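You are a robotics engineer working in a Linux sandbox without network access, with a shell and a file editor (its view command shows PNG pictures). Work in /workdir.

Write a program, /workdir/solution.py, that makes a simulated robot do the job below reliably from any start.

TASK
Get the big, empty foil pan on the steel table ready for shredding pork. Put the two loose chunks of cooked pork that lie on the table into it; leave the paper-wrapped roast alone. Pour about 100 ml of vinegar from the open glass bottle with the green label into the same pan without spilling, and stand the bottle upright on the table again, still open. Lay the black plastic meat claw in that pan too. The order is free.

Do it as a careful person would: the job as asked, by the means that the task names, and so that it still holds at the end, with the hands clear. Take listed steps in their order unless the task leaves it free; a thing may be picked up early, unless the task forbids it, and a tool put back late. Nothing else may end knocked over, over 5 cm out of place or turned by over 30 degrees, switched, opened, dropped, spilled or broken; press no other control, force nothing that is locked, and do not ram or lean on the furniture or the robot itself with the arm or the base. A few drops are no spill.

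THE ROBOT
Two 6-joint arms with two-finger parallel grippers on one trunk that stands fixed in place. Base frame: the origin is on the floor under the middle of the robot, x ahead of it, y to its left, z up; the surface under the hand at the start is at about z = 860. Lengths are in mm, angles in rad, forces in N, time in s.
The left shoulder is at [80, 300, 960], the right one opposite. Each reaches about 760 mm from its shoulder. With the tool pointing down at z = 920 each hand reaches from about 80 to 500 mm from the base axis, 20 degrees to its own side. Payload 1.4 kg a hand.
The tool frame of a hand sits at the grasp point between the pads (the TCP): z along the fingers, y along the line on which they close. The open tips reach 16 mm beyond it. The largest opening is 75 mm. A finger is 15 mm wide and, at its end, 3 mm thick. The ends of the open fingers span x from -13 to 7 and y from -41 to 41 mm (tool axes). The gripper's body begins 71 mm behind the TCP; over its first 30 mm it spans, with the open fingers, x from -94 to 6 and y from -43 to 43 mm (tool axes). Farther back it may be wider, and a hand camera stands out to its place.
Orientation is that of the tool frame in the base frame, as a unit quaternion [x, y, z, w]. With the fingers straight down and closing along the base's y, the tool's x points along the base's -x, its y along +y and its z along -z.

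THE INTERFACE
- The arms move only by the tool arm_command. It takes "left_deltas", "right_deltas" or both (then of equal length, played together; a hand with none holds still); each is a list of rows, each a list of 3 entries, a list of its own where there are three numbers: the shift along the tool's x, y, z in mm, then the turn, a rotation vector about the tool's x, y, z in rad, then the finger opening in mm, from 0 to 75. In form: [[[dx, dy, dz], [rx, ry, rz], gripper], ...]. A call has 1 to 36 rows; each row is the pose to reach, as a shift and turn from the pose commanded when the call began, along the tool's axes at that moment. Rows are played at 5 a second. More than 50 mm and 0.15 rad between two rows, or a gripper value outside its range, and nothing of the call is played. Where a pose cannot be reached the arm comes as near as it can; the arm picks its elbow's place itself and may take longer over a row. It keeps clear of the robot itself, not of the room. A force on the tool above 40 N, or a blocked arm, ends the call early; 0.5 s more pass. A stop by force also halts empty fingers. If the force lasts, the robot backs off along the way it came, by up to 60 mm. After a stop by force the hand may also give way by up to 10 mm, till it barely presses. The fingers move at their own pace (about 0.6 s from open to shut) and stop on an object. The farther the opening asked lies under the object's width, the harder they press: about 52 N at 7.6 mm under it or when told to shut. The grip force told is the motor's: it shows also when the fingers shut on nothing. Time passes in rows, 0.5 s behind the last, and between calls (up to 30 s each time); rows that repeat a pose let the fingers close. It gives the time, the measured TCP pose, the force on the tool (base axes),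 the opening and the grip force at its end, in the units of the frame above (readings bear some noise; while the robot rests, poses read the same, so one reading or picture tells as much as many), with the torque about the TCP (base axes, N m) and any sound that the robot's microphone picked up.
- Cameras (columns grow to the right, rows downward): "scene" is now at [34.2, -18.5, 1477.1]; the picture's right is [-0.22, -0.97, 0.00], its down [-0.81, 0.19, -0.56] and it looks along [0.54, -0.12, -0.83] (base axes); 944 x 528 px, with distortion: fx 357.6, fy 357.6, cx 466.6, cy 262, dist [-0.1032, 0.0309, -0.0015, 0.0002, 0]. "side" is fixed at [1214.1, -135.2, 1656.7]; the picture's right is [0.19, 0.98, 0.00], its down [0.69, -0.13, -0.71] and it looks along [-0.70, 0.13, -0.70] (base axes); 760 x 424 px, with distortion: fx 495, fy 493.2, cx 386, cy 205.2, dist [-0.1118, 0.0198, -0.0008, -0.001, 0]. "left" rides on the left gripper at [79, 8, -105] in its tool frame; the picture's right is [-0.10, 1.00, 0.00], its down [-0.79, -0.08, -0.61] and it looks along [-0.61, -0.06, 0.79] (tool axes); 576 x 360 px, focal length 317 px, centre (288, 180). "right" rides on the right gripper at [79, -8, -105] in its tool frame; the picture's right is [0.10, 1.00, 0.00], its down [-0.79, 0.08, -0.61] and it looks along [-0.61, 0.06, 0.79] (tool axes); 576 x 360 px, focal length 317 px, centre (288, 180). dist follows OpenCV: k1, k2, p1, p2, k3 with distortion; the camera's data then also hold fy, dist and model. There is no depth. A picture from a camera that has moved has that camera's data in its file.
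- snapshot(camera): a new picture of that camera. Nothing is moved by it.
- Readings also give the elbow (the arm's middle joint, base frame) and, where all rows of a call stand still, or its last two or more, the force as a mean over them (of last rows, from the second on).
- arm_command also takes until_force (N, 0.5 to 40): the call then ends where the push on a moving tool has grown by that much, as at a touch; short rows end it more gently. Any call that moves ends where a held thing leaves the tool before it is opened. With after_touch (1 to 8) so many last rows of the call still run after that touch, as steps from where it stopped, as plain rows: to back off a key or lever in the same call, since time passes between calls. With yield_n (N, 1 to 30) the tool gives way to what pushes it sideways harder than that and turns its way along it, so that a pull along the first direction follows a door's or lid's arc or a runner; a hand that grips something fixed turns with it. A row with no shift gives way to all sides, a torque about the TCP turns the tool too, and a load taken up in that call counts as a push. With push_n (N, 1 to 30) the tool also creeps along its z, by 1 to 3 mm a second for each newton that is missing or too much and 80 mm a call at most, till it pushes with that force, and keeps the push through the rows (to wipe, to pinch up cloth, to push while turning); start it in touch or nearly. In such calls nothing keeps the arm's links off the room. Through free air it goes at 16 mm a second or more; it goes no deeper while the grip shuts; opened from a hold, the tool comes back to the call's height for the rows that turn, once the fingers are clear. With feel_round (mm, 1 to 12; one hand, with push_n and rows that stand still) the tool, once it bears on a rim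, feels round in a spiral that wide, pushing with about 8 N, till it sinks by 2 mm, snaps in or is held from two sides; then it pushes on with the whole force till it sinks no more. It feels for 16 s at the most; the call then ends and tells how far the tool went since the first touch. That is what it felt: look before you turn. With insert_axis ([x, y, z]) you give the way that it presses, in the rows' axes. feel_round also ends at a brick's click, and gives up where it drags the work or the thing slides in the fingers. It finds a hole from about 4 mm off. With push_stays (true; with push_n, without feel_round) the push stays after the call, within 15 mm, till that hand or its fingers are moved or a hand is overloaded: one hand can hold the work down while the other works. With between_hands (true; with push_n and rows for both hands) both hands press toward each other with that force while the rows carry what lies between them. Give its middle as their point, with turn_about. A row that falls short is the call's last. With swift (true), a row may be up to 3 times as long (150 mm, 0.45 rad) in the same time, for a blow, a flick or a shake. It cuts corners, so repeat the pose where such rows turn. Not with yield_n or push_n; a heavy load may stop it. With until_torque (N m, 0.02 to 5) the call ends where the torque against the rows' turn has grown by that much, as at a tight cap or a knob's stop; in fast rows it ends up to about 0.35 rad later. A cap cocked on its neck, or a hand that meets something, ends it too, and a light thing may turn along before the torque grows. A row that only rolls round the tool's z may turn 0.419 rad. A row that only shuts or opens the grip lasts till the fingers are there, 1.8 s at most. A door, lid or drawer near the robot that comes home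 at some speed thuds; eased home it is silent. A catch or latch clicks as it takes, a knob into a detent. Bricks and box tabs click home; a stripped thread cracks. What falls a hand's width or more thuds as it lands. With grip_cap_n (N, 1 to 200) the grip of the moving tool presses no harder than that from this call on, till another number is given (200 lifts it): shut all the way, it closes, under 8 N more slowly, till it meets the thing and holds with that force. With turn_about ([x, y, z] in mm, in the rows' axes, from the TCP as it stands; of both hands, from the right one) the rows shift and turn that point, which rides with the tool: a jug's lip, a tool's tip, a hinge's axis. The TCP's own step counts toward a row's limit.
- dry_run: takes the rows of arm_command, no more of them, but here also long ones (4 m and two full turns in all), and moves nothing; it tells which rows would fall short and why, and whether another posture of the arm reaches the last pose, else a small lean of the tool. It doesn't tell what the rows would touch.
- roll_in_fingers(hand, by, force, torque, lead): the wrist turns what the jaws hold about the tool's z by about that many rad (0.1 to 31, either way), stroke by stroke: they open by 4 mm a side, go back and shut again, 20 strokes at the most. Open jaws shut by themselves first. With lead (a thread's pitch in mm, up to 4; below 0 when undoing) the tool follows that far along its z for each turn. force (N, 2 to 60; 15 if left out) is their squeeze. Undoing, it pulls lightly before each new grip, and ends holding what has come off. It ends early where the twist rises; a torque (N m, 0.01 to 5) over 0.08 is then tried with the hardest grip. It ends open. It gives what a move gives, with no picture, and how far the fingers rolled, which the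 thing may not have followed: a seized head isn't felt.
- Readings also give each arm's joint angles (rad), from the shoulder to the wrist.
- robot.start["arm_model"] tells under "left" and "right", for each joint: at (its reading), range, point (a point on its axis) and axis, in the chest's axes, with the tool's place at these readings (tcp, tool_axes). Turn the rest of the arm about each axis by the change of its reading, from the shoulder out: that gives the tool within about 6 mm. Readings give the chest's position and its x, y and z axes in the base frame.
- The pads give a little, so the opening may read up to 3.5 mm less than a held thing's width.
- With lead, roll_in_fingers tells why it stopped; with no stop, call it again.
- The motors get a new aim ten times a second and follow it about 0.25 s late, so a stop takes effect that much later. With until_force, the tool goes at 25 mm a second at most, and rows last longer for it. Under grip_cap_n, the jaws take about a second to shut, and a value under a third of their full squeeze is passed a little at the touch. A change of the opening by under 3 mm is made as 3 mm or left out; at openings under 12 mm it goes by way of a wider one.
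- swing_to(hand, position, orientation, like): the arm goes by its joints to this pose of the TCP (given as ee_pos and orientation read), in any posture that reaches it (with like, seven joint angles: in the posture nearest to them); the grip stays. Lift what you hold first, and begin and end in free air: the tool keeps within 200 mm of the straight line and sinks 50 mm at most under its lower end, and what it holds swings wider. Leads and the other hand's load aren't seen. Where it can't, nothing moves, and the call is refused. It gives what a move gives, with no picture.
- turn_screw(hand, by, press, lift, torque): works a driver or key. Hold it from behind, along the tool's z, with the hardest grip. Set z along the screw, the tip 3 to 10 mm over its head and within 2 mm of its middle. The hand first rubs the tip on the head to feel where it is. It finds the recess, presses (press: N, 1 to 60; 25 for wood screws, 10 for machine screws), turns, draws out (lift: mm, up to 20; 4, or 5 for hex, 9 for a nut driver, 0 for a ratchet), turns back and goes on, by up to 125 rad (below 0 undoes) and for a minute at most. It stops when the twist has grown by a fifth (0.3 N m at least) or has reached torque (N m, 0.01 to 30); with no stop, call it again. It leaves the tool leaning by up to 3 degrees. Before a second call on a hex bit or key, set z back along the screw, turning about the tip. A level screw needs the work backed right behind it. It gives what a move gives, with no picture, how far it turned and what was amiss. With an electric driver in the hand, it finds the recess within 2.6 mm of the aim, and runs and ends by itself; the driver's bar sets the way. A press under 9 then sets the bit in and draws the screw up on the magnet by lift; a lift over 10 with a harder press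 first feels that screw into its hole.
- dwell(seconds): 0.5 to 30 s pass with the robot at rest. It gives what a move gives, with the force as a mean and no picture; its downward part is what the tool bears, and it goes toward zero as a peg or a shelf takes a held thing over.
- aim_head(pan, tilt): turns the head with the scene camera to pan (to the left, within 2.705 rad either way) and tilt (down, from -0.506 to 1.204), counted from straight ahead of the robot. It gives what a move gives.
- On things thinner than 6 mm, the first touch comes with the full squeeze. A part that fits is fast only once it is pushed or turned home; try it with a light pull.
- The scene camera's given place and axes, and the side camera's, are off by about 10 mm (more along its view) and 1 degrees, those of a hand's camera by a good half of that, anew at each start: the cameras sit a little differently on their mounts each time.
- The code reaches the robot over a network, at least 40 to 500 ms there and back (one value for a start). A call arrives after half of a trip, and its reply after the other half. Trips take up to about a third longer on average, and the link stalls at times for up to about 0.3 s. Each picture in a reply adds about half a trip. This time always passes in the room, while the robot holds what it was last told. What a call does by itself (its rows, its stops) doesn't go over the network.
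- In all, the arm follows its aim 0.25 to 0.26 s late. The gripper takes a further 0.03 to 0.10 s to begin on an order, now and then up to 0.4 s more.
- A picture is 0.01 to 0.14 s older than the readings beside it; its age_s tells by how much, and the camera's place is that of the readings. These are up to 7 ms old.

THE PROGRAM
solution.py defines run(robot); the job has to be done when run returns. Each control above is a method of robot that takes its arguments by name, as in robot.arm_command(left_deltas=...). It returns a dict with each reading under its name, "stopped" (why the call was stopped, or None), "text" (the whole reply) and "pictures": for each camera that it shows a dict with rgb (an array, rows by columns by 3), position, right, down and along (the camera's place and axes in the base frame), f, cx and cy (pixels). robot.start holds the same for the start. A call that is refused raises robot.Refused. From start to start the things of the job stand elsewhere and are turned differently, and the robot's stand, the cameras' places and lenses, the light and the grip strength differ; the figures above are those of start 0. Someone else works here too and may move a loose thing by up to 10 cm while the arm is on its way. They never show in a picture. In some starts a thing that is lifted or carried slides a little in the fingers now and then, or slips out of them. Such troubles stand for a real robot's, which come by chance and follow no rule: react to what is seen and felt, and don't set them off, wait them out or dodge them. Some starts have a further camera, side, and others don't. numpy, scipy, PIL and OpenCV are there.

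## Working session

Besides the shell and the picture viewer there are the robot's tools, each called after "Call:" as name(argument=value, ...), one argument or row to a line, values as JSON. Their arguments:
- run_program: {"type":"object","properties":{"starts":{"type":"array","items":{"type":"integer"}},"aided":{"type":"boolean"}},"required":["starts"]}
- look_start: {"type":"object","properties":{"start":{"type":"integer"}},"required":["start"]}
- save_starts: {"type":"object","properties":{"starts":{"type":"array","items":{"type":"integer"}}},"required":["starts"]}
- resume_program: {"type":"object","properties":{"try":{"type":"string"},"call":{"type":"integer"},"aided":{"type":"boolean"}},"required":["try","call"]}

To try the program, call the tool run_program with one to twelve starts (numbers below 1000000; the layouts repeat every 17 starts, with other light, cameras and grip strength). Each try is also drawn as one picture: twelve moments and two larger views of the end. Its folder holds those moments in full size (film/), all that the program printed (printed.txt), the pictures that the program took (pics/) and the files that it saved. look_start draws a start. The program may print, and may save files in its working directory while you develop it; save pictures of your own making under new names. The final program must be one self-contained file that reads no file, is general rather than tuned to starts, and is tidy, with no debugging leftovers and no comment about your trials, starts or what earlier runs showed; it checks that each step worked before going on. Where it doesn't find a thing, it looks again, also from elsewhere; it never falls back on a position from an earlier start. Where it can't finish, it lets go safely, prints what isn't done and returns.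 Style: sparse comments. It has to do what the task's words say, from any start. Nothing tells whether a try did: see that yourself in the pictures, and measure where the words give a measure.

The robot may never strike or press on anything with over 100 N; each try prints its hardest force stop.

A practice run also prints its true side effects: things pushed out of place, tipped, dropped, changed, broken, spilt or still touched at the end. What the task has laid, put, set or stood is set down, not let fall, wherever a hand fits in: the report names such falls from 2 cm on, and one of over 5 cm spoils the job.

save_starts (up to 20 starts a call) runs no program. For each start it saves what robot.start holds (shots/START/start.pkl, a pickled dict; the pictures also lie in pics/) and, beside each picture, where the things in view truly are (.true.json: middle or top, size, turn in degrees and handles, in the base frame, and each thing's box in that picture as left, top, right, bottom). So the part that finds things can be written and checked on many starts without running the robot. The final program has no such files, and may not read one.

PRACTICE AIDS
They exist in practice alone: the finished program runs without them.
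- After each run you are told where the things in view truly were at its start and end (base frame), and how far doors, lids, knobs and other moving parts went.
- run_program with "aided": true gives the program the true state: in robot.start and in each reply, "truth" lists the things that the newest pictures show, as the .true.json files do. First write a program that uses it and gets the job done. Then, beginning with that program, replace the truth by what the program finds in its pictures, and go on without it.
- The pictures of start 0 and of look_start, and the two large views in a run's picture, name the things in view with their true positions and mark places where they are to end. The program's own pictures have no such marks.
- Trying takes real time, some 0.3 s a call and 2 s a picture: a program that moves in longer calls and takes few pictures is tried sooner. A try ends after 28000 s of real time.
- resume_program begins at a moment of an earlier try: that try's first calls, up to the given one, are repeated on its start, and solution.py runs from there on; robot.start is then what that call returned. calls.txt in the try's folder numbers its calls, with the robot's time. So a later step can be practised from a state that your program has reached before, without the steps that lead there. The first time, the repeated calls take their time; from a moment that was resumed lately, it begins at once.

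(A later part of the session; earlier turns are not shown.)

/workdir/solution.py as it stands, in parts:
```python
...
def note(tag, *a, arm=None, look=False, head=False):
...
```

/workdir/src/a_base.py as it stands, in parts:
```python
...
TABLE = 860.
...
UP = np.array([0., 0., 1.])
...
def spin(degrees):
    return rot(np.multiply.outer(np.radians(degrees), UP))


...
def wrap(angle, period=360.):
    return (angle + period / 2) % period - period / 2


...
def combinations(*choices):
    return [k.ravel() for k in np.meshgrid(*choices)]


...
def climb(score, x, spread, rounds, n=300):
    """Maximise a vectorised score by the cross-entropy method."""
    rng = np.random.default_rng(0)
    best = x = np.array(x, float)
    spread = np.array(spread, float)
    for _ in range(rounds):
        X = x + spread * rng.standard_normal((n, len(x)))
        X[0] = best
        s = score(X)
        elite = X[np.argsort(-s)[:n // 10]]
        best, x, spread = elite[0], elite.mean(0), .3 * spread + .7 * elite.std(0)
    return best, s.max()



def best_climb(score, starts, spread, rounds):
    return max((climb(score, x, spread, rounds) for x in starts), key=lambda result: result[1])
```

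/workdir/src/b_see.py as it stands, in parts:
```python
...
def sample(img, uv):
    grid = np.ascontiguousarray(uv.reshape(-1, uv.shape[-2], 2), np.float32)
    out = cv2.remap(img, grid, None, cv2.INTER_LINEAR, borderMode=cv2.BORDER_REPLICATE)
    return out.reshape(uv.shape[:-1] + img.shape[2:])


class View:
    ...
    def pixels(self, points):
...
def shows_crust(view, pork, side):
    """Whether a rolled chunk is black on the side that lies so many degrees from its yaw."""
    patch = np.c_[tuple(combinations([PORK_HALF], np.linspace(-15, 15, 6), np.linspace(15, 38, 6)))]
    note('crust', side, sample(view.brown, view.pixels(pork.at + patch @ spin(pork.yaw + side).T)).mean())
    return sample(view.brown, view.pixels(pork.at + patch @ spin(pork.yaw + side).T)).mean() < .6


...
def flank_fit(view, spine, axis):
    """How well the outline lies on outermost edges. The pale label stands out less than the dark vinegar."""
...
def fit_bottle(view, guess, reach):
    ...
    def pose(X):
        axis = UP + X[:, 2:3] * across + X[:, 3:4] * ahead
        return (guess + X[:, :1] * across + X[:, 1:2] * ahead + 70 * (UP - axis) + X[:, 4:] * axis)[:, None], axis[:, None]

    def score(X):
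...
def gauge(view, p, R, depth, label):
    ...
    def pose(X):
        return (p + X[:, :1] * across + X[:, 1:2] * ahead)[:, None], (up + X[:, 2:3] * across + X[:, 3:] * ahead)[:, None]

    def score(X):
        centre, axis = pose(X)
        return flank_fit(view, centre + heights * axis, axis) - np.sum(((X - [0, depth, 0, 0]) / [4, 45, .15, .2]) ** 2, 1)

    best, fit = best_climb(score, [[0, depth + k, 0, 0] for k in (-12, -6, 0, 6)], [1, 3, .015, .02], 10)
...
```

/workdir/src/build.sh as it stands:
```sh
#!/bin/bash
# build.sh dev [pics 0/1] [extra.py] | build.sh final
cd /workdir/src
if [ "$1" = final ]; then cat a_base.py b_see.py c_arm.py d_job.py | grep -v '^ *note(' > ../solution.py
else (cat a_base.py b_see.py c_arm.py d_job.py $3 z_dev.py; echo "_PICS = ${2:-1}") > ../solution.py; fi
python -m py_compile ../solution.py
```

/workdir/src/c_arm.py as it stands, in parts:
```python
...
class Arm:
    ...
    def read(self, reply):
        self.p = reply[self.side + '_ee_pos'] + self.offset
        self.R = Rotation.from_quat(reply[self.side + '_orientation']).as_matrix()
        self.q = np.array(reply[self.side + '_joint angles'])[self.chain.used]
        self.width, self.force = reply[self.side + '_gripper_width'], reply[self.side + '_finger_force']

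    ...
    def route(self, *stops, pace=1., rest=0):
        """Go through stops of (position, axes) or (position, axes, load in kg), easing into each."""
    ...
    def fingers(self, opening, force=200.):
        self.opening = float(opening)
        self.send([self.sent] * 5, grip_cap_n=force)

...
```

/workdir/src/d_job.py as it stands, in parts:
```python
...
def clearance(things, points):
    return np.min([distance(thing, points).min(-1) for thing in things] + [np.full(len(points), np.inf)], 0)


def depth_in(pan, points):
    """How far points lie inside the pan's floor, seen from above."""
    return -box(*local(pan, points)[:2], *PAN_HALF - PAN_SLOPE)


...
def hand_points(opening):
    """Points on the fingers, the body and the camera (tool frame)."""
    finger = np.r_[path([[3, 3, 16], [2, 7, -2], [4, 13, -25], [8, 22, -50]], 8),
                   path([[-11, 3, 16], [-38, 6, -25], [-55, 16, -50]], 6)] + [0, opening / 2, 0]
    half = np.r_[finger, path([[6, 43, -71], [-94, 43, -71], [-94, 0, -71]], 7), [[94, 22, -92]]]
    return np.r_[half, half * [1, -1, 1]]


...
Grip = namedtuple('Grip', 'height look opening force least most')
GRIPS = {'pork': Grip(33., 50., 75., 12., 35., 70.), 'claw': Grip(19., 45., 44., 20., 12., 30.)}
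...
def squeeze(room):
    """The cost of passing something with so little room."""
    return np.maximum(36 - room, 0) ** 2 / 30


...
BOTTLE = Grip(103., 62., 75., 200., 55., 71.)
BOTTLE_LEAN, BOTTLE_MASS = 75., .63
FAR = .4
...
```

```bash
cd /workdir/src && cat d_job.py
```

```text
# ---------------------------------------------------------------- planning

def local(thing, points):
    """Points in a thing's own frame: x, y and the height over the table."""
    return np.moveaxis((points - thing.at) @ spin(thing.yaw), -1, 0)


def distance(thing, points):
    """Roughly how far points are from a thing. Heights are surer, so they count double."""
    x, y, z = local(thing, points)
    if thing.kind in ('pan', 'inner wall'):
        outside = box(x, y, *PAN_HALF, 40) + PAN_SLOPE * ramp(z, PAN_HEIGHT, 0)
        aside, top = outside if thing.kind == 'pan' else -10 - outside, PAN_HEIGHT
    elif thing.kind == 'pork':
        aside, top = box(x, y, PORK_HALF + 4, PORK_HALF), PORK_HEIGHT
    elif thing.kind == 'claw':
        aside, top = box(x - 50, y, 63, 62, 15), 28
    else:
        aside, top = np.hypot(x, y) - BOTTLE_RADIUS, BOTTLE_HEIGHT
    return np.maximum(aside, 2 * (z - top))


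def same(thing, other):
    return thing.kind == other.kind and np.linalg.norm(thing.at - other.at) < 65


def shifted(things, shift):
    return [thing._replace(at=thing.at + shift) for thing in things]


def clearance(things, points):
    return np.min([distance(thing, points).min(-1) for thing in things] + [np.full(len(points), np.inf)], 0)


def depth_in(pan, points):
    """How far points lie inside the pan's floor, seen from above."""
    return -box(*local(pan, points)[:2], *PAN_HALF - PAN_SLOPE)


def inside(pan, point):
    return depth_in(pan, point) > -25


def hand_points(opening):
    """Points on the fingers, the body and the camera (tool frame)."""
    finger = np.r_[path([[3, 3, 16], [2, 7, -2], [4, 13, -25], [8, 22, -50]], 8),
                   path([[-11, 3, 16], [-38, 6, -25], [-55, 16, -50]], 6)] + [0, opening / 2, 0]
    half = np.r_[finger, path([[6, 43, -71], [-94, 43, -71], [-94, 0, -71]], 7), [[94, 22, -92]]]
    return np.r_[half, half * [1, -1, 1]]


def outline(thing):
    """Points round a thing's foot, from its grasp point."""
    back, front, half = (-32, 32, 30) if thing.kind == 'pork' else (-13, 113, 62)
    corners = [[back, half, 0], [front, half, 0], [front, -half, 0], [back, -half, 0], [back, half, 0]]
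    return path(corners, 25) @ spin(thing.yaw).T


Grasp = namedtuple('Grasp', 'merit arm thing p R')
Release = namedtuple('Release', 'cost p R laid points')
Grip = namedtuple('Grip', 'height look opening force least most')
GRIPS = {'pork': Grip(33., 50., 75., 12., 35., 70.), 'claw': Grip(19., 45., 44., 20., 12., 30.)}
CARRY = 135.


def overlook(thing, R):
    """Where the TCP has to be for a first look at a thing."""
    sight = UP * 1.5 - R[:, 2] + .5 * R[:, 0]
    return thing.at + GRIPS[thing.kind].height * UP + 110 * sight / sight[2]


def floor_spots(pan, x, y):
    return pan.at + np.c_[x, y, 0 * x] @ spin(pan.yaw).T


def plan_grasp(arm, thing, pan, others, variant):
    """The best way to take a thing from above, leaning more for a far pan. Variants above 0 differ from it."""
    grip, pork = GRIPS[thing.kind], thing.kind == 'pork'
    sides = (0, 90, 180, 270) if pork else (90, 270)
    side, lean, cant = combinations(sides, (12, 18, 25, 32), (0, -6, 6, -12, 12, -22, 22))
    z = np.c_[np.tan(np.radians(lean)), np.tan(np.radians(cant)), -np.ones(len(side))] @ spin(arm.heading(thing.at)).T
    y = spin(thing.yaw + side)[..., 1]
    y[:, 2] = np.sum(y * z, 1)
    y, z = unit(y), unit(z)
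    p, R = np.tile(thing.at + grip.height * UP, (len(side), 1)), np.stack([np.cross(y, z), y, z], -1)
    hand = hand_points(grip.opening)
    room = clearance(others + [pan], p[:, None] + np.r_[hand, hand - [0, 0, 25]] @ R.mT)
    q, reached = arm.chain.solve(p - grip.look * z, R, .04)
    roll = np.abs(q[:, -1])
    wanted = 12 + 13 * ramp(np.linalg.norm(pan.at - arm.chain.points[0]), 620, 690)
    merit = np.minimum(room, 16) - .3 * np.abs(lean - wanted) - .3 * np.abs(cant) - 60 * pork * np.abs(y[:, 2])
    merit -= roll + 30 * ramp(roll, 1.7, 2.05) + variant * np.random.default_rng(variant).uniform(6, 14, len(side))
    merit[~(reached & arm.reaches(p, R))] = -np.inf
    return Grasp(merit.max(), arm, thing, p[0], R[merit.argmax()])


def squeeze(room):
    """The cost of passing something with so little room."""
    return np.maximum(36 - room, 0) ** 2 / 30


def releases(grasp, pan, others):
    """For each place in the pan, the best way within reach to set the thing down there."""
    _, arm, thing, p, R = grasp
    x, y, swivel, lean = combinations(np.arange(-180, 121, 12.), np.arange(-84, 85, 12.), range(-90, 91, 22), (0, 7, 14, 21))
    spots = floor_spots(pan, x, y)
    swivel = swivel + arm.heading(spots) - arm.heading(p)
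    turns = arm.outward(spots, lean) @ spin(swivel)
    short = 8 * (thing.kind == 'pork') * unit(R[:, 0] * [1, 1, 0])  # A chunk is held short of its middle.
    foot = (outline(thing) - short - (p[2] - TABLE) * UP) @ turns.mT
    targets = spots + spin(swivel) @ short - foot[..., 2].min(1)[:, None] * UP
    foot += targets[:, None]
    both = np.hstack([foot, targets[:, None] + hand_points(GRIPS[thing.kind].opening) @ (turns @ R).mT])
    cost = squeeze(np.minimum(depth_in(pan, foot).min(1) + 5, clearance([pan._replace(kind='inner wall')], both))) + squeeze(5 + clearance(others, both))
    cost += .6 * (foot[..., 2].mean(1) - TABLE) + .02 * np.abs(swivel) + .02 * np.linalg.norm(spots - arm.chain.points[0], axis=1)
    order = np.argsort(cost)
    order = order[cost[order] < 90]
    order = order[arm.reaches(targets[order] + 25 * UP, turns[order] @ R)] if len(order) else order
    return [Release(cost[i], targets[i], turns[i] @ R, thing._replace(at=spots[i], yaw=thing.yaw + swivel[i]), both[i])
            for i in order[np.sort(np.unique(spots[order], axis=0, return_index=True)[1])][:150]]


def plan_release(grasps, pan, others):
    """How to set down the first of these things so that the later ones find room too."""
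    options = [releases(grasp, pan, others) for grasp in grasps[:3]]
    if not options[0]:
        raise Setback('no free place in the pan is within reach')
    options = [ways for ways in options if ways]
    index = np.ix_(*[range(len(ways)) for ways in options])
    total = sum(np.array([way.cost for way in ways])[i] for ways, i in zip(options, index))
    for later in range(len(options)):
        points = np.array([way.points for way in options[later]])
        for first in range(later):
            room = np.array([clearance([way.laid], points) for way in options[first]])
            total = total + squeeze(5 + room)[index[first], index[later]]
    note('place', total.min(), [o[i].laid for o, i in zip(options, np.unravel_index(total.argmin(), total.shape))])
    return options[0][np.unravel_index(total.argmin(), total.shape)[0]]


def plan_righting(arm, chunk, crust, places, pan, others):
    """For a chunk whose crust faces that bearing: the heading and lean to take it with, and the pose at one of the
    places from which it sinks onto its base."""
    def merit(p, R):
        points = p[:, None] + hand_points(75) @ R.mT
        wall = pan._replace(kind='inner wall') if inside(pan, p[0]) else pan
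        room = np.minimum(clearance(others + [wall], points), 2 * (points[..., 2].min(1) - TABLE))
        q, reached = arm.chain.solve(p, R, .08)
        return np.where(reached & (room > 8), np.minimum(room, 30) - 8 * ramp(np.abs(q[:, -1]), 1.5, 2), -np.inf)

    sense, lean, turn, heading, place = combinations(
        (1, -1), range(-36, 37, 6), (60, 68, 76), range(-180, 180, 20), range(len(places)))
    facing, height = crust + 90 + 90 * sense, GRIPS['pork'].height
    p, R = np.array(places)[place] + (height + 5) * UP, tool(heading, lean - sense * turn)
    total = merit(np.tile(chunk.at + height * UP, (len(p), 1)), tool(facing, lean)) + merit(p, R)
    total += .6 * turn - .2 * np.abs(lean - 12) - .03 * np.abs(wrap(heading - facing))
    total += np.minimum(clearance(others + [pan], p[:, None]), 45) - .2 * np.linalg.norm(p - chunk.at, axis=1)
    i = total.argmax()
    note('righting', total[i], sense[i], facing[i], lean[i], turn[i], heading[i], p[i])
    if np.isinf(total[i]):
        raise Setback('there is no room to turn the chunk upright')
    return facing[i], lean[i], p[i], R[i]


def excess(sip):
    """The ml that must stand over the bottle's lip for a sip of so many ml to run out."""
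    return sip / 2 + np.sqrt(sip ** 2 / 4 + 44 * sip)


def plan_pour(arm, R, pan, others):
    """Where over the pan to hold the bottle, and the tool's axes with the bottle upright."""
    x, y, heading = combinations(np.arange(-180, 181, 20.), np.arange(-80, 81, 20.), -arm.sign * np.arange(30, 121, 10))
    spots = floor_spots(pan, x, y)
    p = spots - 135 * spin(heading + arm.sign * 90)[..., 0]
    axes = spin(heading - bearing(R[:, 2])) @ R
    askew = np.abs(heading - arm.heading(p - 165 * axes[..., 2]))
    merit = np.minimum(np.minimum(depth_in(pan, spots), depth_in(pan, p) + 50), 75) - np.abs(askew - 57)
    merit += .5 * np.minimum(clearance(others, spots[:, None]), 45)
    merit[~(arm.reaches(p + 280 * UP, axes) & arm.reaches(p + 175 * UP, axes @ spin(-arm.sign * 105)))] = -np.inf
    if merit.max() < 20:
        raise Setback('the pan is out of reach for pouring')
    merit -= FAR * np.maximum(np.linalg.norm((p - arm.chain.points[0])[:, :2], axis=1) - 480, 0)  # It sags far out.
    note('pour at', merit.max(), spots[merit.argmax()], p[merit.argmax()], heading[merit.argmax()])
    return p[merit.argmax()], axes[merit.argmax()]


# ---------------------------------------------------------------- the job

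WANTED = {'pan': 1, 'pork': 2, 'claw': 1, 'bottle': 1}
DOSE, ML_PER_MM, ML_PER_DEGREE = 100., 3., 28.
BOTTLE = Grip(103., 62., 75., 200., 55., 71.)
BOTTLE_LEAN, BOTTLE_MASS = 75., .63
FAR = .4


class Job:
    def __init__(self, robot):
        self.robot = robot
        self.arms = [Arm(robot, side) for side in ('left', 'right')]
        self.things, self.laid, self.missed = [], [], []
        self.homes = []  # The chunks as they lay at first.
        self.head_error, self.sightings = np.zeros(3), 0
        self.full = self.poured = self.roll = 0.
        self.depth = self.label = self.seat = 0.  # The bottle's place in the fingers; seat is the label's first.

    def attempt(self, step, *args, tries=1):
        for _ in range(tries):
            try:
                step(*args)
                return True
            except (Setback, self.robot.Refused) as why:
                print('Setback:', why)
        return False

    def all(self, kind):
        return [thing for thing in self.things if thing.kind == kind]

    def one(self, kind):
        if not self.all(kind):
            raise Setback(f'the {kind} is nowhere to be seen')
        return self.all(kind)[0]

    def obstacles(self, thing):
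        """The other things but for the pan, with those that don't show where the hand has left them."""
        hidden = [laid for laid in self.laid
                  if len(self.all(laid.kind)) < WANTED[laid.kind] and not any(same(laid, seen) for seen in self.things)]
        return [other for other in self.things + hidden if other is not thing and other.kind != 'pan']

    def misses(self, thing):
        return sum(same(thing, missed) for missed in self.missed)

    def arm_for(self, thing):
        return min(self.arms, key=lambda arm: np.linalg.norm(thing.at - arm.chain.points[0]))

    def in_pan(self, thing):
        return inside(self.one('pan'), thing.at)

    def head_view(self, pan=0., tilt=.85):
        self.robot.aim_head(pan=pan, tilt=tilt)
        view = View(self.robot.snapshot(camera='scene')['pictures']['scene'])
        view.pos += self.head_error
        return view

    def align(self, error):
        """Shift the head's camera, and all that it has seen, toward where the hand finds things."""
        self.sightings += 1
        shift = np.clip(error, -35, 35) / (self.sightings + .25)
        self.head_error += shift
        self.things, self.homes = shifted(self.things, shift), shifted(self.homes, shift)
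        note('align', shift, self.head_error)
        return shift

    def views(self):
        """Viewpoints in turn, each with the part of the table that it shows well."""
        for pan, tilt in ((0, .85), (-.4, .95), (.4, .95)):
            yield self.head_view(pan, tilt), (570, 0), (250, 600)
        for arm in self.arms[::-1]:
            arm.route(arm.leaning(np.array([290., arm.sign * 270, TABLE + 290]), tool(-arm.sign * 15, 0)))
            view = arm.look()
            arm.park()
            yield view, (520, arm.sign * 200), (200, 300)

    def credible(self, found, least):
        """The sure finds, best first. Less proof is needed where the hand has left such a thing."""
        def proof(thing):
            return thing.score + .12 * any(same(thing, laid) for laid in self.laid)
        return sorted((thing for thing in found if proof(thing) > least),
                      key=lambda thing: .15 * self.misses(thing) - proof(thing))

    def survey(self, kinds=tuple(WANTED)):
        """Find these kinds of things anew, from further viewpoints while something is missing."""
        finders = {'pan': find_pan, 'pork': find_pork, 'claw': find_claw, 'bottle': find_bottle}
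        found = {kind: [] if kind in kinds else self.all(kind) for kind in WANTED}
        for (view, centre, reach), least in zip(self.views(), (.3, .28, .26, .3, .3)):
            for kind in kinds:
                if len(found[kind]) < WANTED[kind]:
                    seen = self.credible(finders[kind](view, centre, reach), least)[:WANTED[kind] + (kind == 'pork')]
                    found[kind] = max(found[kind], seen, key=len)
            self.things = sum(found.values(), [])
            note('survey', self.things)
            if all(len(found[kind]) >= WANTED[kind] for kind in kinds):
                break

    def locate_pan(self):
        old = self.one('pan')
        found = find_pan(self.head_view(), old.at[:2], 130, old.yaw + np.arange(-24, 25, 3))
        note('pan', found)
        return found[0] if found and np.linalg.norm(found[0].at - old.at) > 20 else old

    def spot(self, arm, view, thing, reach):
        """Find a thing again in the hand's picture."""
        if thing.kind == 'pork':
            found = refind_pork(view, thing, reach + 25)
        else:
            error = height_error(view, thing, reach)
            view.pos += error * UP
            arm.correct(.6 * (arm.offset + error * UP))  # The rest of that error comes from the camera's tilt.
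            found = find_claw(view, thing.at[:2], reach + 15, 1.25, thing.yaw + np.arange(-16, 17, 2))
        note('spot', thing, found, arm=arm)
        seen = min(found, key=lambda f: np.linalg.norm(f.at - thing.at), default=None)
        if not seen or np.linalg.norm(seen.at - thing.at) > reach:
            raise Setback(f'the {thing.kind} is not where it was')
        return thing._replace(at=seen.at, yaw=thing.yaw + wrap(seen.yaw - thing.yaw, 90 if thing.kind == 'pork' else 360))

    def pick(self, arm, thing, R, lean=0.):
        """Close in on a thing by sight and grasp it, with so much further lean."""
        grip = GRIPS[thing.kind]
        arm.opening = grip.opening
        for far, reach in ((True, 55), (False, 22), (False, 9)):
            p = overlook(thing, R) if far else thing.at + grip.height * UP + grip.look * R[:, 2] / R[2, 2]
            arm.route(arm.leaning(p, R))
            arm.arrive(4 if far else 2)
            seen = self.spot(arm, arm.look(), thing, reach)
            R, thing = spin(np.clip(seen.yaw - thing.yaw, -12, 12)) @ R, seen
        p, R = thing.at + grip.height * UP, R @ rot([0, -np.radians(lean), 0])
        arm.route((p + 18 * R[:, 2] / R[2, 2], R), pace=.6)
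        arm.arrive(2)
        arm.route((p, R), pace=.4)
        arm.settle(2.5, tries=1)
        note('down', arm=arm)
        arm.fingers(0, grip.force)
        note('shut', arm=arm, look=True)
        arm.check(grip)
        return thing

    def set_down(self, arm, p, R, grip):
        arm.route(arm.leaning(p + CARRY * UP, R), pace=.7)
        note('over', self.one('pan'), arm=arm, head=True)
        arm.check(grip)
        arm.route((p + 25 * UP, R), pace=.6)
        arm.settle(3, axes=(1, 1, .5), tries=2)
        arm.route((p + UP, R, .05), pace=.3)
        note('placed', arm=arm, look=True)
        arm.check(grip)
        arm.fingers(min(75, arm.width + 18), grip.force)
        note('open', arm=arm, look=True)
        arm.route((*arm.leaning(p + 50 * R[:, 2] / R[2, 2], R), 0), pace=.5)

    def put_in_pan(self, grasps):
        _, arm, thing, _, R = grasps[0]
        grip = GRIPS[thing.kind]
        others = self.obstacles(thing)
        plan_release(grasps[:1], self.one('pan'), others)
        note('pick', thing)
        lean = max(0, -np.degrees(np.arcsin(R[2, 0])) - 13)  # From any lower, the camera would hardly see the top.
        seen = self.pick(arm, thing, R @ rot([0, np.radians(lean), 0]), lean)
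        others = shifted(others, self.align(seen.at - thing.at))
        held = grasps[0]._replace(thing=seen, p=arm.p, R=arm.goal[1])
        try:
            arm.route((*arm.leaning(held.p + CARRY * UP, held.R), .15), pace=.3)
            note('lifted', arm=arm, look=True)
            arm.check(grip)
            _, p, R, laid, _ = plan_release([held] + grasps[1:], self.locate_pan(), others)
            note('release', 0, 0, 0, p)
            self.set_down(arm, p, R, grip)
        except Setback:
            if arm.holds(grip):
                arm.rise()
                self.set_down(arm, held.p, held.R, grip)
            elif inside(self.one('pan'), arm.p):
                self.laid.append(thing._replace(at=np.r_[arm.p[:2], TABLE]))
            raise
        self.laid.append(laid)

    def find_crust(self, arm, chunk):
        """Look at a rolled chunk from side to side. If no side is black, go by one that can't be seen."""
        arm.opening, unseen = 75., []
        for side in sorted(range(0, 360, 90), key=lambda side: -abs(wrap(chunk.yaw + side - arm.heading(chunk.at)))):
            R = tool(chunk.yaw + side + 180, 8)
            p, R = arm.leaning(overlook(chunk, R), R)
            if not arm.reaches(p[None], R[None])[0]:
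                unseen.append(side)
                continue
            arm.route((p, R))
            arm.arrive(4)
            view = arm.look()
            chunk = self.spot(arm, view, chunk, 55)
            if shows_crust(view, chunk, side):
                return chunk, chunk.yaw + side
        return chunk, chunk.yaw + (unseen + [0])[0]

    def set_upright(self, arm, chunk):
        grip, others = GRIPS['pork'], self.obstacles(chunk)
        note('pick', chunk)
        seen, crust = self.find_crust(arm, chunk)
        shift = seen.at - chunk.at  # The head's error, which all that it has seen shares.
        places = [place.at + shift for place in self.homes + [chunk] * (not self.in_pan(chunk))]
        pan, *others = shifted([self.one('pan')] + others, shift)
        facing, lean, p, R = plan_righting(arm, seen, crust, places, pan, others)
        self.pick(arm, seen, tool(facing, 8), lean - 8)
        self.laid = [laid for laid in self.laid if not same(chunk, laid)]
        arm.route((*arm.leaning(arm.p + CARRY * UP, arm.goal[1]), .15), pace=.3)
        note('lifted', arm=arm, look=True)
        arm.check(grip)
        self.set_down(arm, p, R, grip)

    def grasps(self):
        """Ways to take what is still outside the pan. The claw goes first if it can, since it needs the most room."""
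        plans = [plan_grasp(self.arm_for(thing), thing, self.one('pan'), self.obstacles(thing), self.misses(thing) // 2)
                 for thing in self.all('claw') + self.all('pork') if not self.in_pan(thing)]
        note('plans', [(round(plan.merit, 1), plan.thing.kind) for plan in plans])
        return sorted((plan for plan in plans if np.isfinite(plan.merit)),
                      key=lambda plan: 5 * self.misses(plan.thing) - plan.merit - 15 * (plan.thing.kind == 'claw'))

    def fill_pan(self):
        self.homes, turns = self.all('pork'), 0
        for _ in range(15):
            rolled = [chunk for chunk in self.all('pork') if chunk.rolled and self.misses(chunk) < 2]
            if rolled and self.homes and turns < 3:
                arm, thing = self.arm_for(self.homes[0]), rolled[0]
                done = self.attempt(self.set_upright, arm, thing)
                turns += done
            elif grasps := self.grasps():
                arm, thing = grasps[0].arm, grasps[0].thing
                done = self.attempt(self.put_in_pan, grasps)
            else:
                return
            if not done:
                self.missed.append(thing)
            self.attempt(arm.let_go, GRIPS[thing.kind], tries=2)
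            self.attempt(arm.withdraw, tries=3)
            self.survey()

    def take_bottle(self, arm, bottle):
        """Grasp the bottle from the outer side, which keeps its lever on the soft wrist short."""
        heading = arm.heading(bottle.at) - arm.sign * (50, 50, 40, 58)[self.misses(bottle) % 4]
        ahead = spin(heading)[:, 0]
        foot, twist = bottle.at, np.eye(3)
        arm.opening = 75.
        arm.route((foot + 180 * UP - 190 * ahead, tool(heading, 45)))
        for back, rise, lean, reach in ((160, 50, 60, 40), (110, 15, 70, 20), (70, 0, BOTTLE_LEAN, 0),
                                        (48, 0, BOTTLE_LEAN, 0), (26, 0, BOTTLE_LEAN, 0)):
            arm.route((foot + twist @ ((BOTTLE.height + rise) * UP - back * ahead), twist @ tool(heading, lean)),
                      pace=1 if rise else .5)
            arm.arrive(3 if rise else 1.5)
            seen, axis, fit = fit_bottle(arm.look(), foot, reach)
            note('bottle', seen, axis, fit, arm=arm)
            if fit < .5 or np.linalg.norm((seen - foot)[:2]) > reach + 25:
                raise Setback('the bottle is not where it was')
            foot, twist = seen, rot(ahead * (np.cross(UP, axis) @ ahead))
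        p, R = foot + twist @ (BOTTLE.height * UP - 5 * ahead), twist @ tool(heading, BOTTLE_LEAN)
        arm.route((p, R), pace=.4)
        arm.settle(1.5, tries=1)
        arm.fingers(0, BOTTLE.force)
        note('bottle shut', arm=arm, look=True)
        arm.check(BOTTLE)

    def leave_bottle(self, arm):
        arm.fingers(75)
        note('let go', arm=arm, look=True)
        p, R = arm.goal
        back = unit(R[:, 2] * [1, 1, 0])
        arm.route((p - 70 * back, R, 0), pace=.4)
        arm.route((p - 150 * back + 70 * UP, tool(bearing(back), 50)))

    def level(self, arm):
        """The ml in the upright bottle, from the vinegar's height against the label, or nan."""
        self.depth, label, surface = gauge(arm.look(), arm.p, arm.R, self.depth, self.label)
        if np.isfinite(label):
            self.label = label
        return ML_PER_MM * (surface - self.label + LABEL_TOP)

    def weight(self, arm):
        """The grams in the hand, from its sag. Coming to rest from above and from below cancels the friction."""
        (p, R), load, heights = arm.goal, arm.load, []
        for extra in (.5, -.5) * 4:
            arm.route((p, R, load + extra), (p, R, load), pace=.7, rest=2)
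            heights.append(arm.p[2])
        return 1000 * (load + (p[2] - np.mean(heights)) / arm.softness())

    def check_seat(self, arm, steady=True):
        arm.check(BOTTLE)
        if not steady or self.depth < -18 or abs(self.label - self.seat) > 15:
            raise Setback('the bottle has slid in the fingers')

    def tip(self, arm, p, R, roll):
        arm.route((p + 180 * UP, R @ spin(-arm.sign * (roll - 8))))
        arm.route((p + 175 * UP, R @ spin(-arm.sign * roll)), pace=.3, rest=12)
        note('tilted', roll, arm=arm, look=True)

    def pour(self, arm, p, R):
        """Pour in sips, a little steeper each time, and measure with the bottle upright in between."""
        upright = p + 220 * UP, R
        arm.route(upright, pace=.5, rest=3)
        amount = self.level(arm)
        if np.isnan(amount):
            measure, full, first = self.weight, self.weight(arm) + self.poured, 83.
        else:
            self.full = self.full or amount + self.poured
            measure, full, first = self.level, self.full, 89 - (amount - 300) / ML_PER_DEGREE
            self.poured = full - amount
        self.roll = self.roll - 1.5 if self.roll else first
        note('full', full, arm=arm)
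        note('over', self.one('pan'), arm=arm, head=True)
        for _ in range(20):
            if self.poured > DOSE - 6:
                return
            self.check_seat(arm)
            self.attempt(self.tip, arm, p, R, self.roll)
            arm.route(upright, rest=3)
            arm.check(BOTTLE)
            sip = full - measure(arm) - self.poured
            if np.isnan(sip):
                raise Setback('the level of the vinegar is out of sight')
            self.poured += sip
            arm.load -= sip / 1000
            note('sip', self.roll, sip, self.poured, arm=arm)
            sip = max(sip, 0)
            self.roll += min(3, (excess(.8 * max(DOSE - self.poured, 0)) - excess(sip) + sip) / ML_PER_DEGREE)

    def lift_and_pour(self, arm, p, R):
        self.depth, self.label = 0., LABEL_TOP - BOTTLE.height
        amount = self.level(arm)
        self.seat, arm.trim[:] = self.label, 0
        for height in (35, 135):
            arm.route((arm.goal[0], R, BOTTLE_MASS - self.poured / 1000), (p + height * UP, R), pace=.4)
            arm.check(BOTTLE)
            change = self.level(arm) - amount
            note('bottle lifted', change, arm=arm)
            self.check_seat(arm, np.isnan(amount) or abs(change) < 30)
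        self.pour(arm, *plan_pour(arm, R, self.locate_pan(), self.all('pork') + self.all('claw')))

    def stand_bottle(self, arm, p, R):
        """Bring the bottle back to where it was taken, and let it sink until the table bears it."""
        if np.linalg.norm((arm.p - p)[:2]) > 30:
            upright = spin(bearing(arm.R[:, 2]) - bearing(R[:, 2])) @ R
            arm.route((np.r_[arm.goal[0][:2], p[2] + 135], upright), (p + 135 * UP, R), pace=.5)
            if arm.holds(BOTTLE):
                self.level(arm)
                low = p + (self.seat - self.label) * UP
                arm.route((low + 25 * UP, R), pace=.5)
                arm.settle(3)
                note('above stand', arm=arm, look=True)
                arm.route((low, R), pace=.2)
        for _ in range(10):
            height = arm.p[2]
            arm.route((np.r_[p[:2], height], R, 0), pace=.4)
            note('sink', arm=arm)
            if arm.p[2] > height - 6:
                break
        arm.settle(2, axes=(1, 1, 0))
        note('stood', arm=arm, look=True)

    def add_vinegar(self):
        for _ in range(6):
            bottle = self.one('bottle')
            arm = self.arm_for(bottle)
            if self.attempt(self.take_bottle, arm, bottle):
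                p, R = arm.p, arm.R
                self.attempt(self.lift_and_pour, arm, p, R)
                self.attempt(self.stand_bottle, arm, p, R, tries=3)
            else:
                self.missed.append(bottle)
            self.attempt(self.leave_bottle, arm, tries=2)
            self.attempt(arm.withdraw, tries=3)
            self.survey(('pan', 'bottle'))
            if self.poured > DOSE - 15:
                return

    def prepare(self):
        for arm in self.arms:
            arm.withdraw()
            arm.calibrate()
        self.survey()

    def undone(self):
        laid = [thing.kind for thing in self.things if self.all('pan') and self.in_pan(thing)]
        steps = {'both chunks of pork in the pan': laid.count('pork') == max(2, len(self.all('pork'))),
                 'the claw in the pan': 'claw' in laid,
                 f'100 ml of vinegar in the pan ({self.poured:.0f} ml poured)': abs(self.poured - DOSE) < 20,
                 'the bottle upright on the table': self.all('bottle')}
        return [step for step, done in steps.items() if not done]


def run(robot):
    job = Job(robot)
    job.attempt(job.prepare, tries=2)
    job.attempt(job.fill_pan)
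    job.attempt(job.add_vinegar)
    print('Not done: ' + '; '.join(job.undone()) if job.undone() else f'Done, with {job.poured:.0f} ml of vinegar.')
```

```bash
cd /workdir/src && cat z_dev.py x7.py lg.py t32.py t56.py; ls ../runs | tail -5
```

```text
import pickle as _pk
np.set_printoptions(precision=2, suppress=True, linewidth=200)
_LOG = []
_R = [None]
class _Spy:
    def __init__(s, r): s.r = r; s.start = r.start; s.Refused = r.Refused; s.last = r.start; s.n = 0; s.truth = r.start.get('truth')
    def __getattr__(s, k):
        def f(**a):
            out = getattr(s.r, k)(**a); s.n += 1
            if k == 'snapshot':
                s.truth = out.get('truth', s.truth)
                _LOG.append(dict(tag='pic', cam=a['camera'], n=s.n, truth=out.get('truth'), pic={q: v for q, v in out['pictures'][a['camera']].items() if q != 'rgb'}))
            else:
                s.last = out
                odd = [l for l in out['text'].split('\n') if l and not l.startswith(('time', 'left', 'right', 'chest', 'head pan', 'stops so far', 'stopped in'))]
                if out['stopped'] or odd: _say('#%d TEXT %s %s' % (s.n, out['stopped'], odd), bool(odd))
            return out
        return f
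_F = open('notes.txt', 'w')
_print = print
def _say(s, loud=False):
    _F.write(s + '\n'); _F.flush()
    if loud: _print(s[:300])
def print(*a): _say(' '.join(str(k) for k in a), True)
def _fmt(x):
    if isinstance(x, Thing): return '%s(%.0f,%.0f y%.0f s%.2f)' % (x.kind, x.at[0], x.at[1], x.yaw, x.score)
    if isinstance(x, (list, tuple)): return '[' + ' '.join(_fmt(k) for k in x) + ']'
    if isinstance(x, (float, np.floating)): return '%.3f' % x
    return str(x)
def note(tag, *a, arm=None, look=False, head=False):
    r = _R[0]
    if look and _PICS: r.snapshot(camera=arm.side)
    if head and _PICS: r.snapshot(camera='scene')
    s = '#%d t%.0f %s %s' % (r.n, r.last['time'], tag, ' '.join(_fmt(x) for x in a))
    d = dict(tag=tag, a=[tuple(x) if isinstance(x, Thing) else x for x in a if not isinstance(x, list)], n=r.n, last={k: v for k, v in r.last.items() if k not in ('pictures', 'arm_model')})
    if arm:
        s += ' | p%s e%s r%s w%.1f f%.0f load%.3f' % (arm.p.round(1), (arm.p - arm.goal[0]).round(1), np.degrees(rotvec(arm.R @ arm.goal[1].T)).round(1), arm.width, r.last[arm.side + '_finger_force'], arm.load)
        d.update(p=arm.p, R=arm.R, q=arm.q, goal=arm.goal, sent=arm.sent, mount=arm.mount, offset=arm.offset, load=arm.load, soft=arm.softness(), side=arm.side, width=arm.width)
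    _say(s); _LOG.append(d)
_run = run
def run(robot):
    _R[0] = _Spy(robot)
    try: _run(_R[0])
    finally: _pk.dump(_LOG, open('log.pkl', 'wb'))


_plan_pour = plan_pour
FAR = 0.
def plan_pour(*a):
    global FAR
    out = _plan_pour(*a)
    FAR = .4
    return out
# dev helper: load a run's log with pictures
import pickle,glob,numpy as np
from PIL import Image
for f in ('a_base.py','b_see.py','c_arm.py','d_job.py'): exec(open('/workdir/src/'+f).read())
np.set_printoptions(precision=2, suppress=True, linewidth=200)
def load(run):
    L=pickle.load(open(run+'/log.pkl','rb'))
    files=[f for f in sorted(glob.glob(run+'/pics/*.png'),key=lambda f:int(f.split('/')[-1].split('_')[0])) if not f.split('/')[-1].startswith('000')]
    pics=[d for d in L if d['tag']=='pic']
    files=files[len(files)-len(pics):]
    for d,f in zip(pics,files): d['file']=f
    last=None
    for d in L:
        if d['tag']=='pic': last=d
        else: d['shot']=last
    return L
def view_of(d):
    s=d['shot']; v=View(dict(s['pic'],rgb=np.array(Image.open(s['file']).convert('RGB'))))
    v.rgb=np.array(Image.open(s['file']).convert('RGB'))
    if s['cam']!='scene': v.pos+=d['R']@d['mount']+d.get('offset',0); v.hide_fingers(d['p'],d['R'],d['width'])
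    return v
def true(d,name): return [t for t in d['shot']['truth'] or [] if name in t['name']]
exec(open('lg.py').read())
import sys
for r in sorted(glob.glob('../runs/'+sys.argv[1]+'_*')):
    L=load(r); s=r[8:]+':'
    for d in L:
        if d['tag']=='pick': s+='\n   '+d['a'][0][0]
        if d['tag']=='down': s+=' off%.0f down%s'%(d['offset'][2],(d['p']-d['goal'][0]).round().astype(int))
        if d['tag']=='shut':
            s+=' w%.0f'%d['width']
        if d['tag']=='placed':
            s+=' placed%s'%((d['p']-d['goal'][0]).round().astype(int)); pl=d
        if d['tag']=='open' and d['shot']['truth']:
            for e in (pl,d):
                T=[t for t in e['shot']['truth'] if 'pork' in t['name'] or 'claw' in t['name']]
                t=min(T,key=lambda t:np.linalg.norm(np.array((t.get('handles') or [t['centre']])[0][:2])-d['goal'][0][:2]))
                s+=' z%d t%d'%(t['centre'][2],t['tilt'])
            pan=true(d,'pan')[0]; c=np.array((t.get('handles') or [t['centre']])[0][:2])
            s+=' err%s in pan %s pan%s'%((c-d['goal'][0][:2]).round().astype(int),(c-pan['centre'][:2]).astype(int),pan['centre'][:2])
    print(s)
exec(open('lg.py').read())
rows=[]
for r in sorted(glob.glob('../runs/02[01567]*')):
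    L=load(r); A=[d for d in L if d['tag'] in('sip','full','tilted')]
    if not A: continue
    def f(d): return round(np.linalg.norm(d['sent'][0]-d['p'])),round(np.degrees(np.linalg.norm(rotvec(d['sent'][1]@d['R'].T))))
    rows.append((max(f(d)[0] for d in A),r[8:],[(d['tag'][0],)+f(d) for d in A[:5]],round(A[0]['soft']),A[0]['q'].round(2).tolist()))
rows.sort(reverse=True)
for k in rows[:8]+rows[-3:]: print(k)
027_start353
027_start362
027_start366
027_start39
028_start341
```

```bash
cd /workdir/src && cp b_see.py ../dev/b_see_v9.py && cp c_arm.py ../dev/c_arm_v7.py && cp d_job.py ../dev/d_job_v8.py && python - <<'EOF'
import re
def sub(f, pairs):
    s=open(f).read()
    for a,b in pairs:
        assert s.count(a)==1,(f,a,s.count(a))
        s=s.replace(a,b)
    open(f,'w').write(s)
sub('a_base.py',[("    return best, s.max()\n\n\n\ndef best_climb","    return best, s.max()\n\n\ndef best_climb")])
sub('b_see.py',[
("""    note('crust', side, sample(view.brown, view.pixels(pork.at + patch @ spin(pork.yaw + side).T)).mean())
""",""),
("""        return (guess + X[:, :1] * across + X[:, 1:2] * ahead + 70 * (UP - axis) + X[:, 4:] * axis)[:, None], axis[:, None]
""","""        foot = guess + X[:, :1] * across + X[:, 1:2] * ahead + 70 * (UP - axis) + X[:, 4:] * axis
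        return foot[:, None], axis[:, None]
"""),
("""        return (p + X[:, :1] * across + X[:, 1:2] * ahead)[:, None], (up + X[:, 2:3] * across + X[:, 3:] * ahead)[:, None]
""","""        centre, axis = p + X[:, :1] * across + X[:, 1:2] * ahead, up + X[:, 2:3] * across + X[:, 3:] * ahead
        return centre[:, None], axis[:, None]
"""),
("""        return flank_fit(view, centre + heights * axis, axis) - np.sum(((X - [0, depth, 0, 0]) / [4, 45, .15, .2]) ** 2, 1)
""","""        doubt = np.sum(((X - [0, depth, 0, 0]) / [4, 45, .15, .2]) ** 2, 1)
        return flank_fit(view, centre + heights * axis, axis) - doubt
"""),
])
sub('d_job.py',[
("""    x, y, swivel, lean = combinations(np.arange(-180, 121, 12.), np.arange(-84, 85, 12.), range(-90, 91, 22), (0, 7, 14, 21))
""","""    x, y, swivel, lean = combinations(range(-180, 121, 12), range(-84, 85, 12), range(-90, 91, 22), (0, 7, 14, 21))
"""),
("""    cost = squeeze(np.minimum(depth_in(pan, foot).min(1) + 5, clearance([pan._replace(kind='inner wall')], both))) + squeeze(5 + clearance(others, both))
    cost += .6 * (foot[..., 2].mean(1) - TABLE) + .02 * np.abs(swivel) + .02 * np.linalg.norm(spots - arm.chain.points[0], axis=1)
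""","""    wall = np.minimum(depth_in(pan, foot).min(1) + 5, clearance([pan._replace(kind='inner wall')], both))
    cost = squeeze(wall) + squeeze(5 + clearance(others, both)) + .6 * (foot[..., 2].mean(1) - TABLE)
    cost += .02 * np.abs(swivel) + .02 * np.linalg.norm(spots - arm.chain.points[0], axis=1)
"""),
("""    x, y, heading = combinations(np.arange(-180, 181, 20.), np.arange(-80, 81, 20.), -arm.sign * np.arange(30, 121, 10))
""","""    x, y, heading = combinations(range(-180, 181, 20), range(-80, 81, 20), -arm.sign * np.arange(30, 121, 10))
"""),
("""    merit -= FAR * np.maximum(np.linalg.norm((p - arm.chain.points[0])[:, :2], axis=1) - 480, 0)  # It sags far out.
""","""    merit -= .4 * np.maximum(np.linalg.norm((p - arm.chain.points[0])[:, :2], axis=1) - 480, 0)  # Far out, it sags.
"""),
("BOTTLE = Grip(103., 62., 75., 200., 55., 71.)","BOTTLE = Grip(103., 26., 75., 200., 55., 71.)"),
("FAR = .4\n",""),
("""        return thing._replace(at=seen.at, yaw=thing.yaw + wrap(seen.yaw - thing.yaw, 90 if thing.kind == 'pork' else 360))
""","""        turn = wrap(seen.yaw - thing.yaw, 90 if thing.kind == 'pork' else 360)
        return thing._replace(at=seen.at, yaw=thing.yaw + turn)
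"""),
("""        arm.opening = 75.
        arm.route((foot + 180""","""        arm.opening = BOTTLE.opening
        arm.route((foot + 180"""),
("(26, 0, BOTTLE_LEAN, 0)):","(BOTTLE.look, 0, BOTTLE_LEAN, 0)):"),
("        arm.fingers(75)\n","        arm.fingers(BOTTLE.opening)\n"),
("arm.opening, unseen = 75., []","arm.opening, unseen = GRIPS['pork'].opening, []"),
("hand_points(75) @ R.mT","hand_points(GRIPS['pork'].opening) @ R.mT"),
])
EOF
./build.sh final && awk 'length>120{print FILENAME": "FNR": "length}' ../solution.py; wc ../solution.py; python -m pyflakes ../solution.py 2>&1 | head; grep -n "note" ../solution.py; ./build.sh dev 1
```

```text
 1215  7397 57531 ../solution.py
python3.13: No module named pyflakes
```

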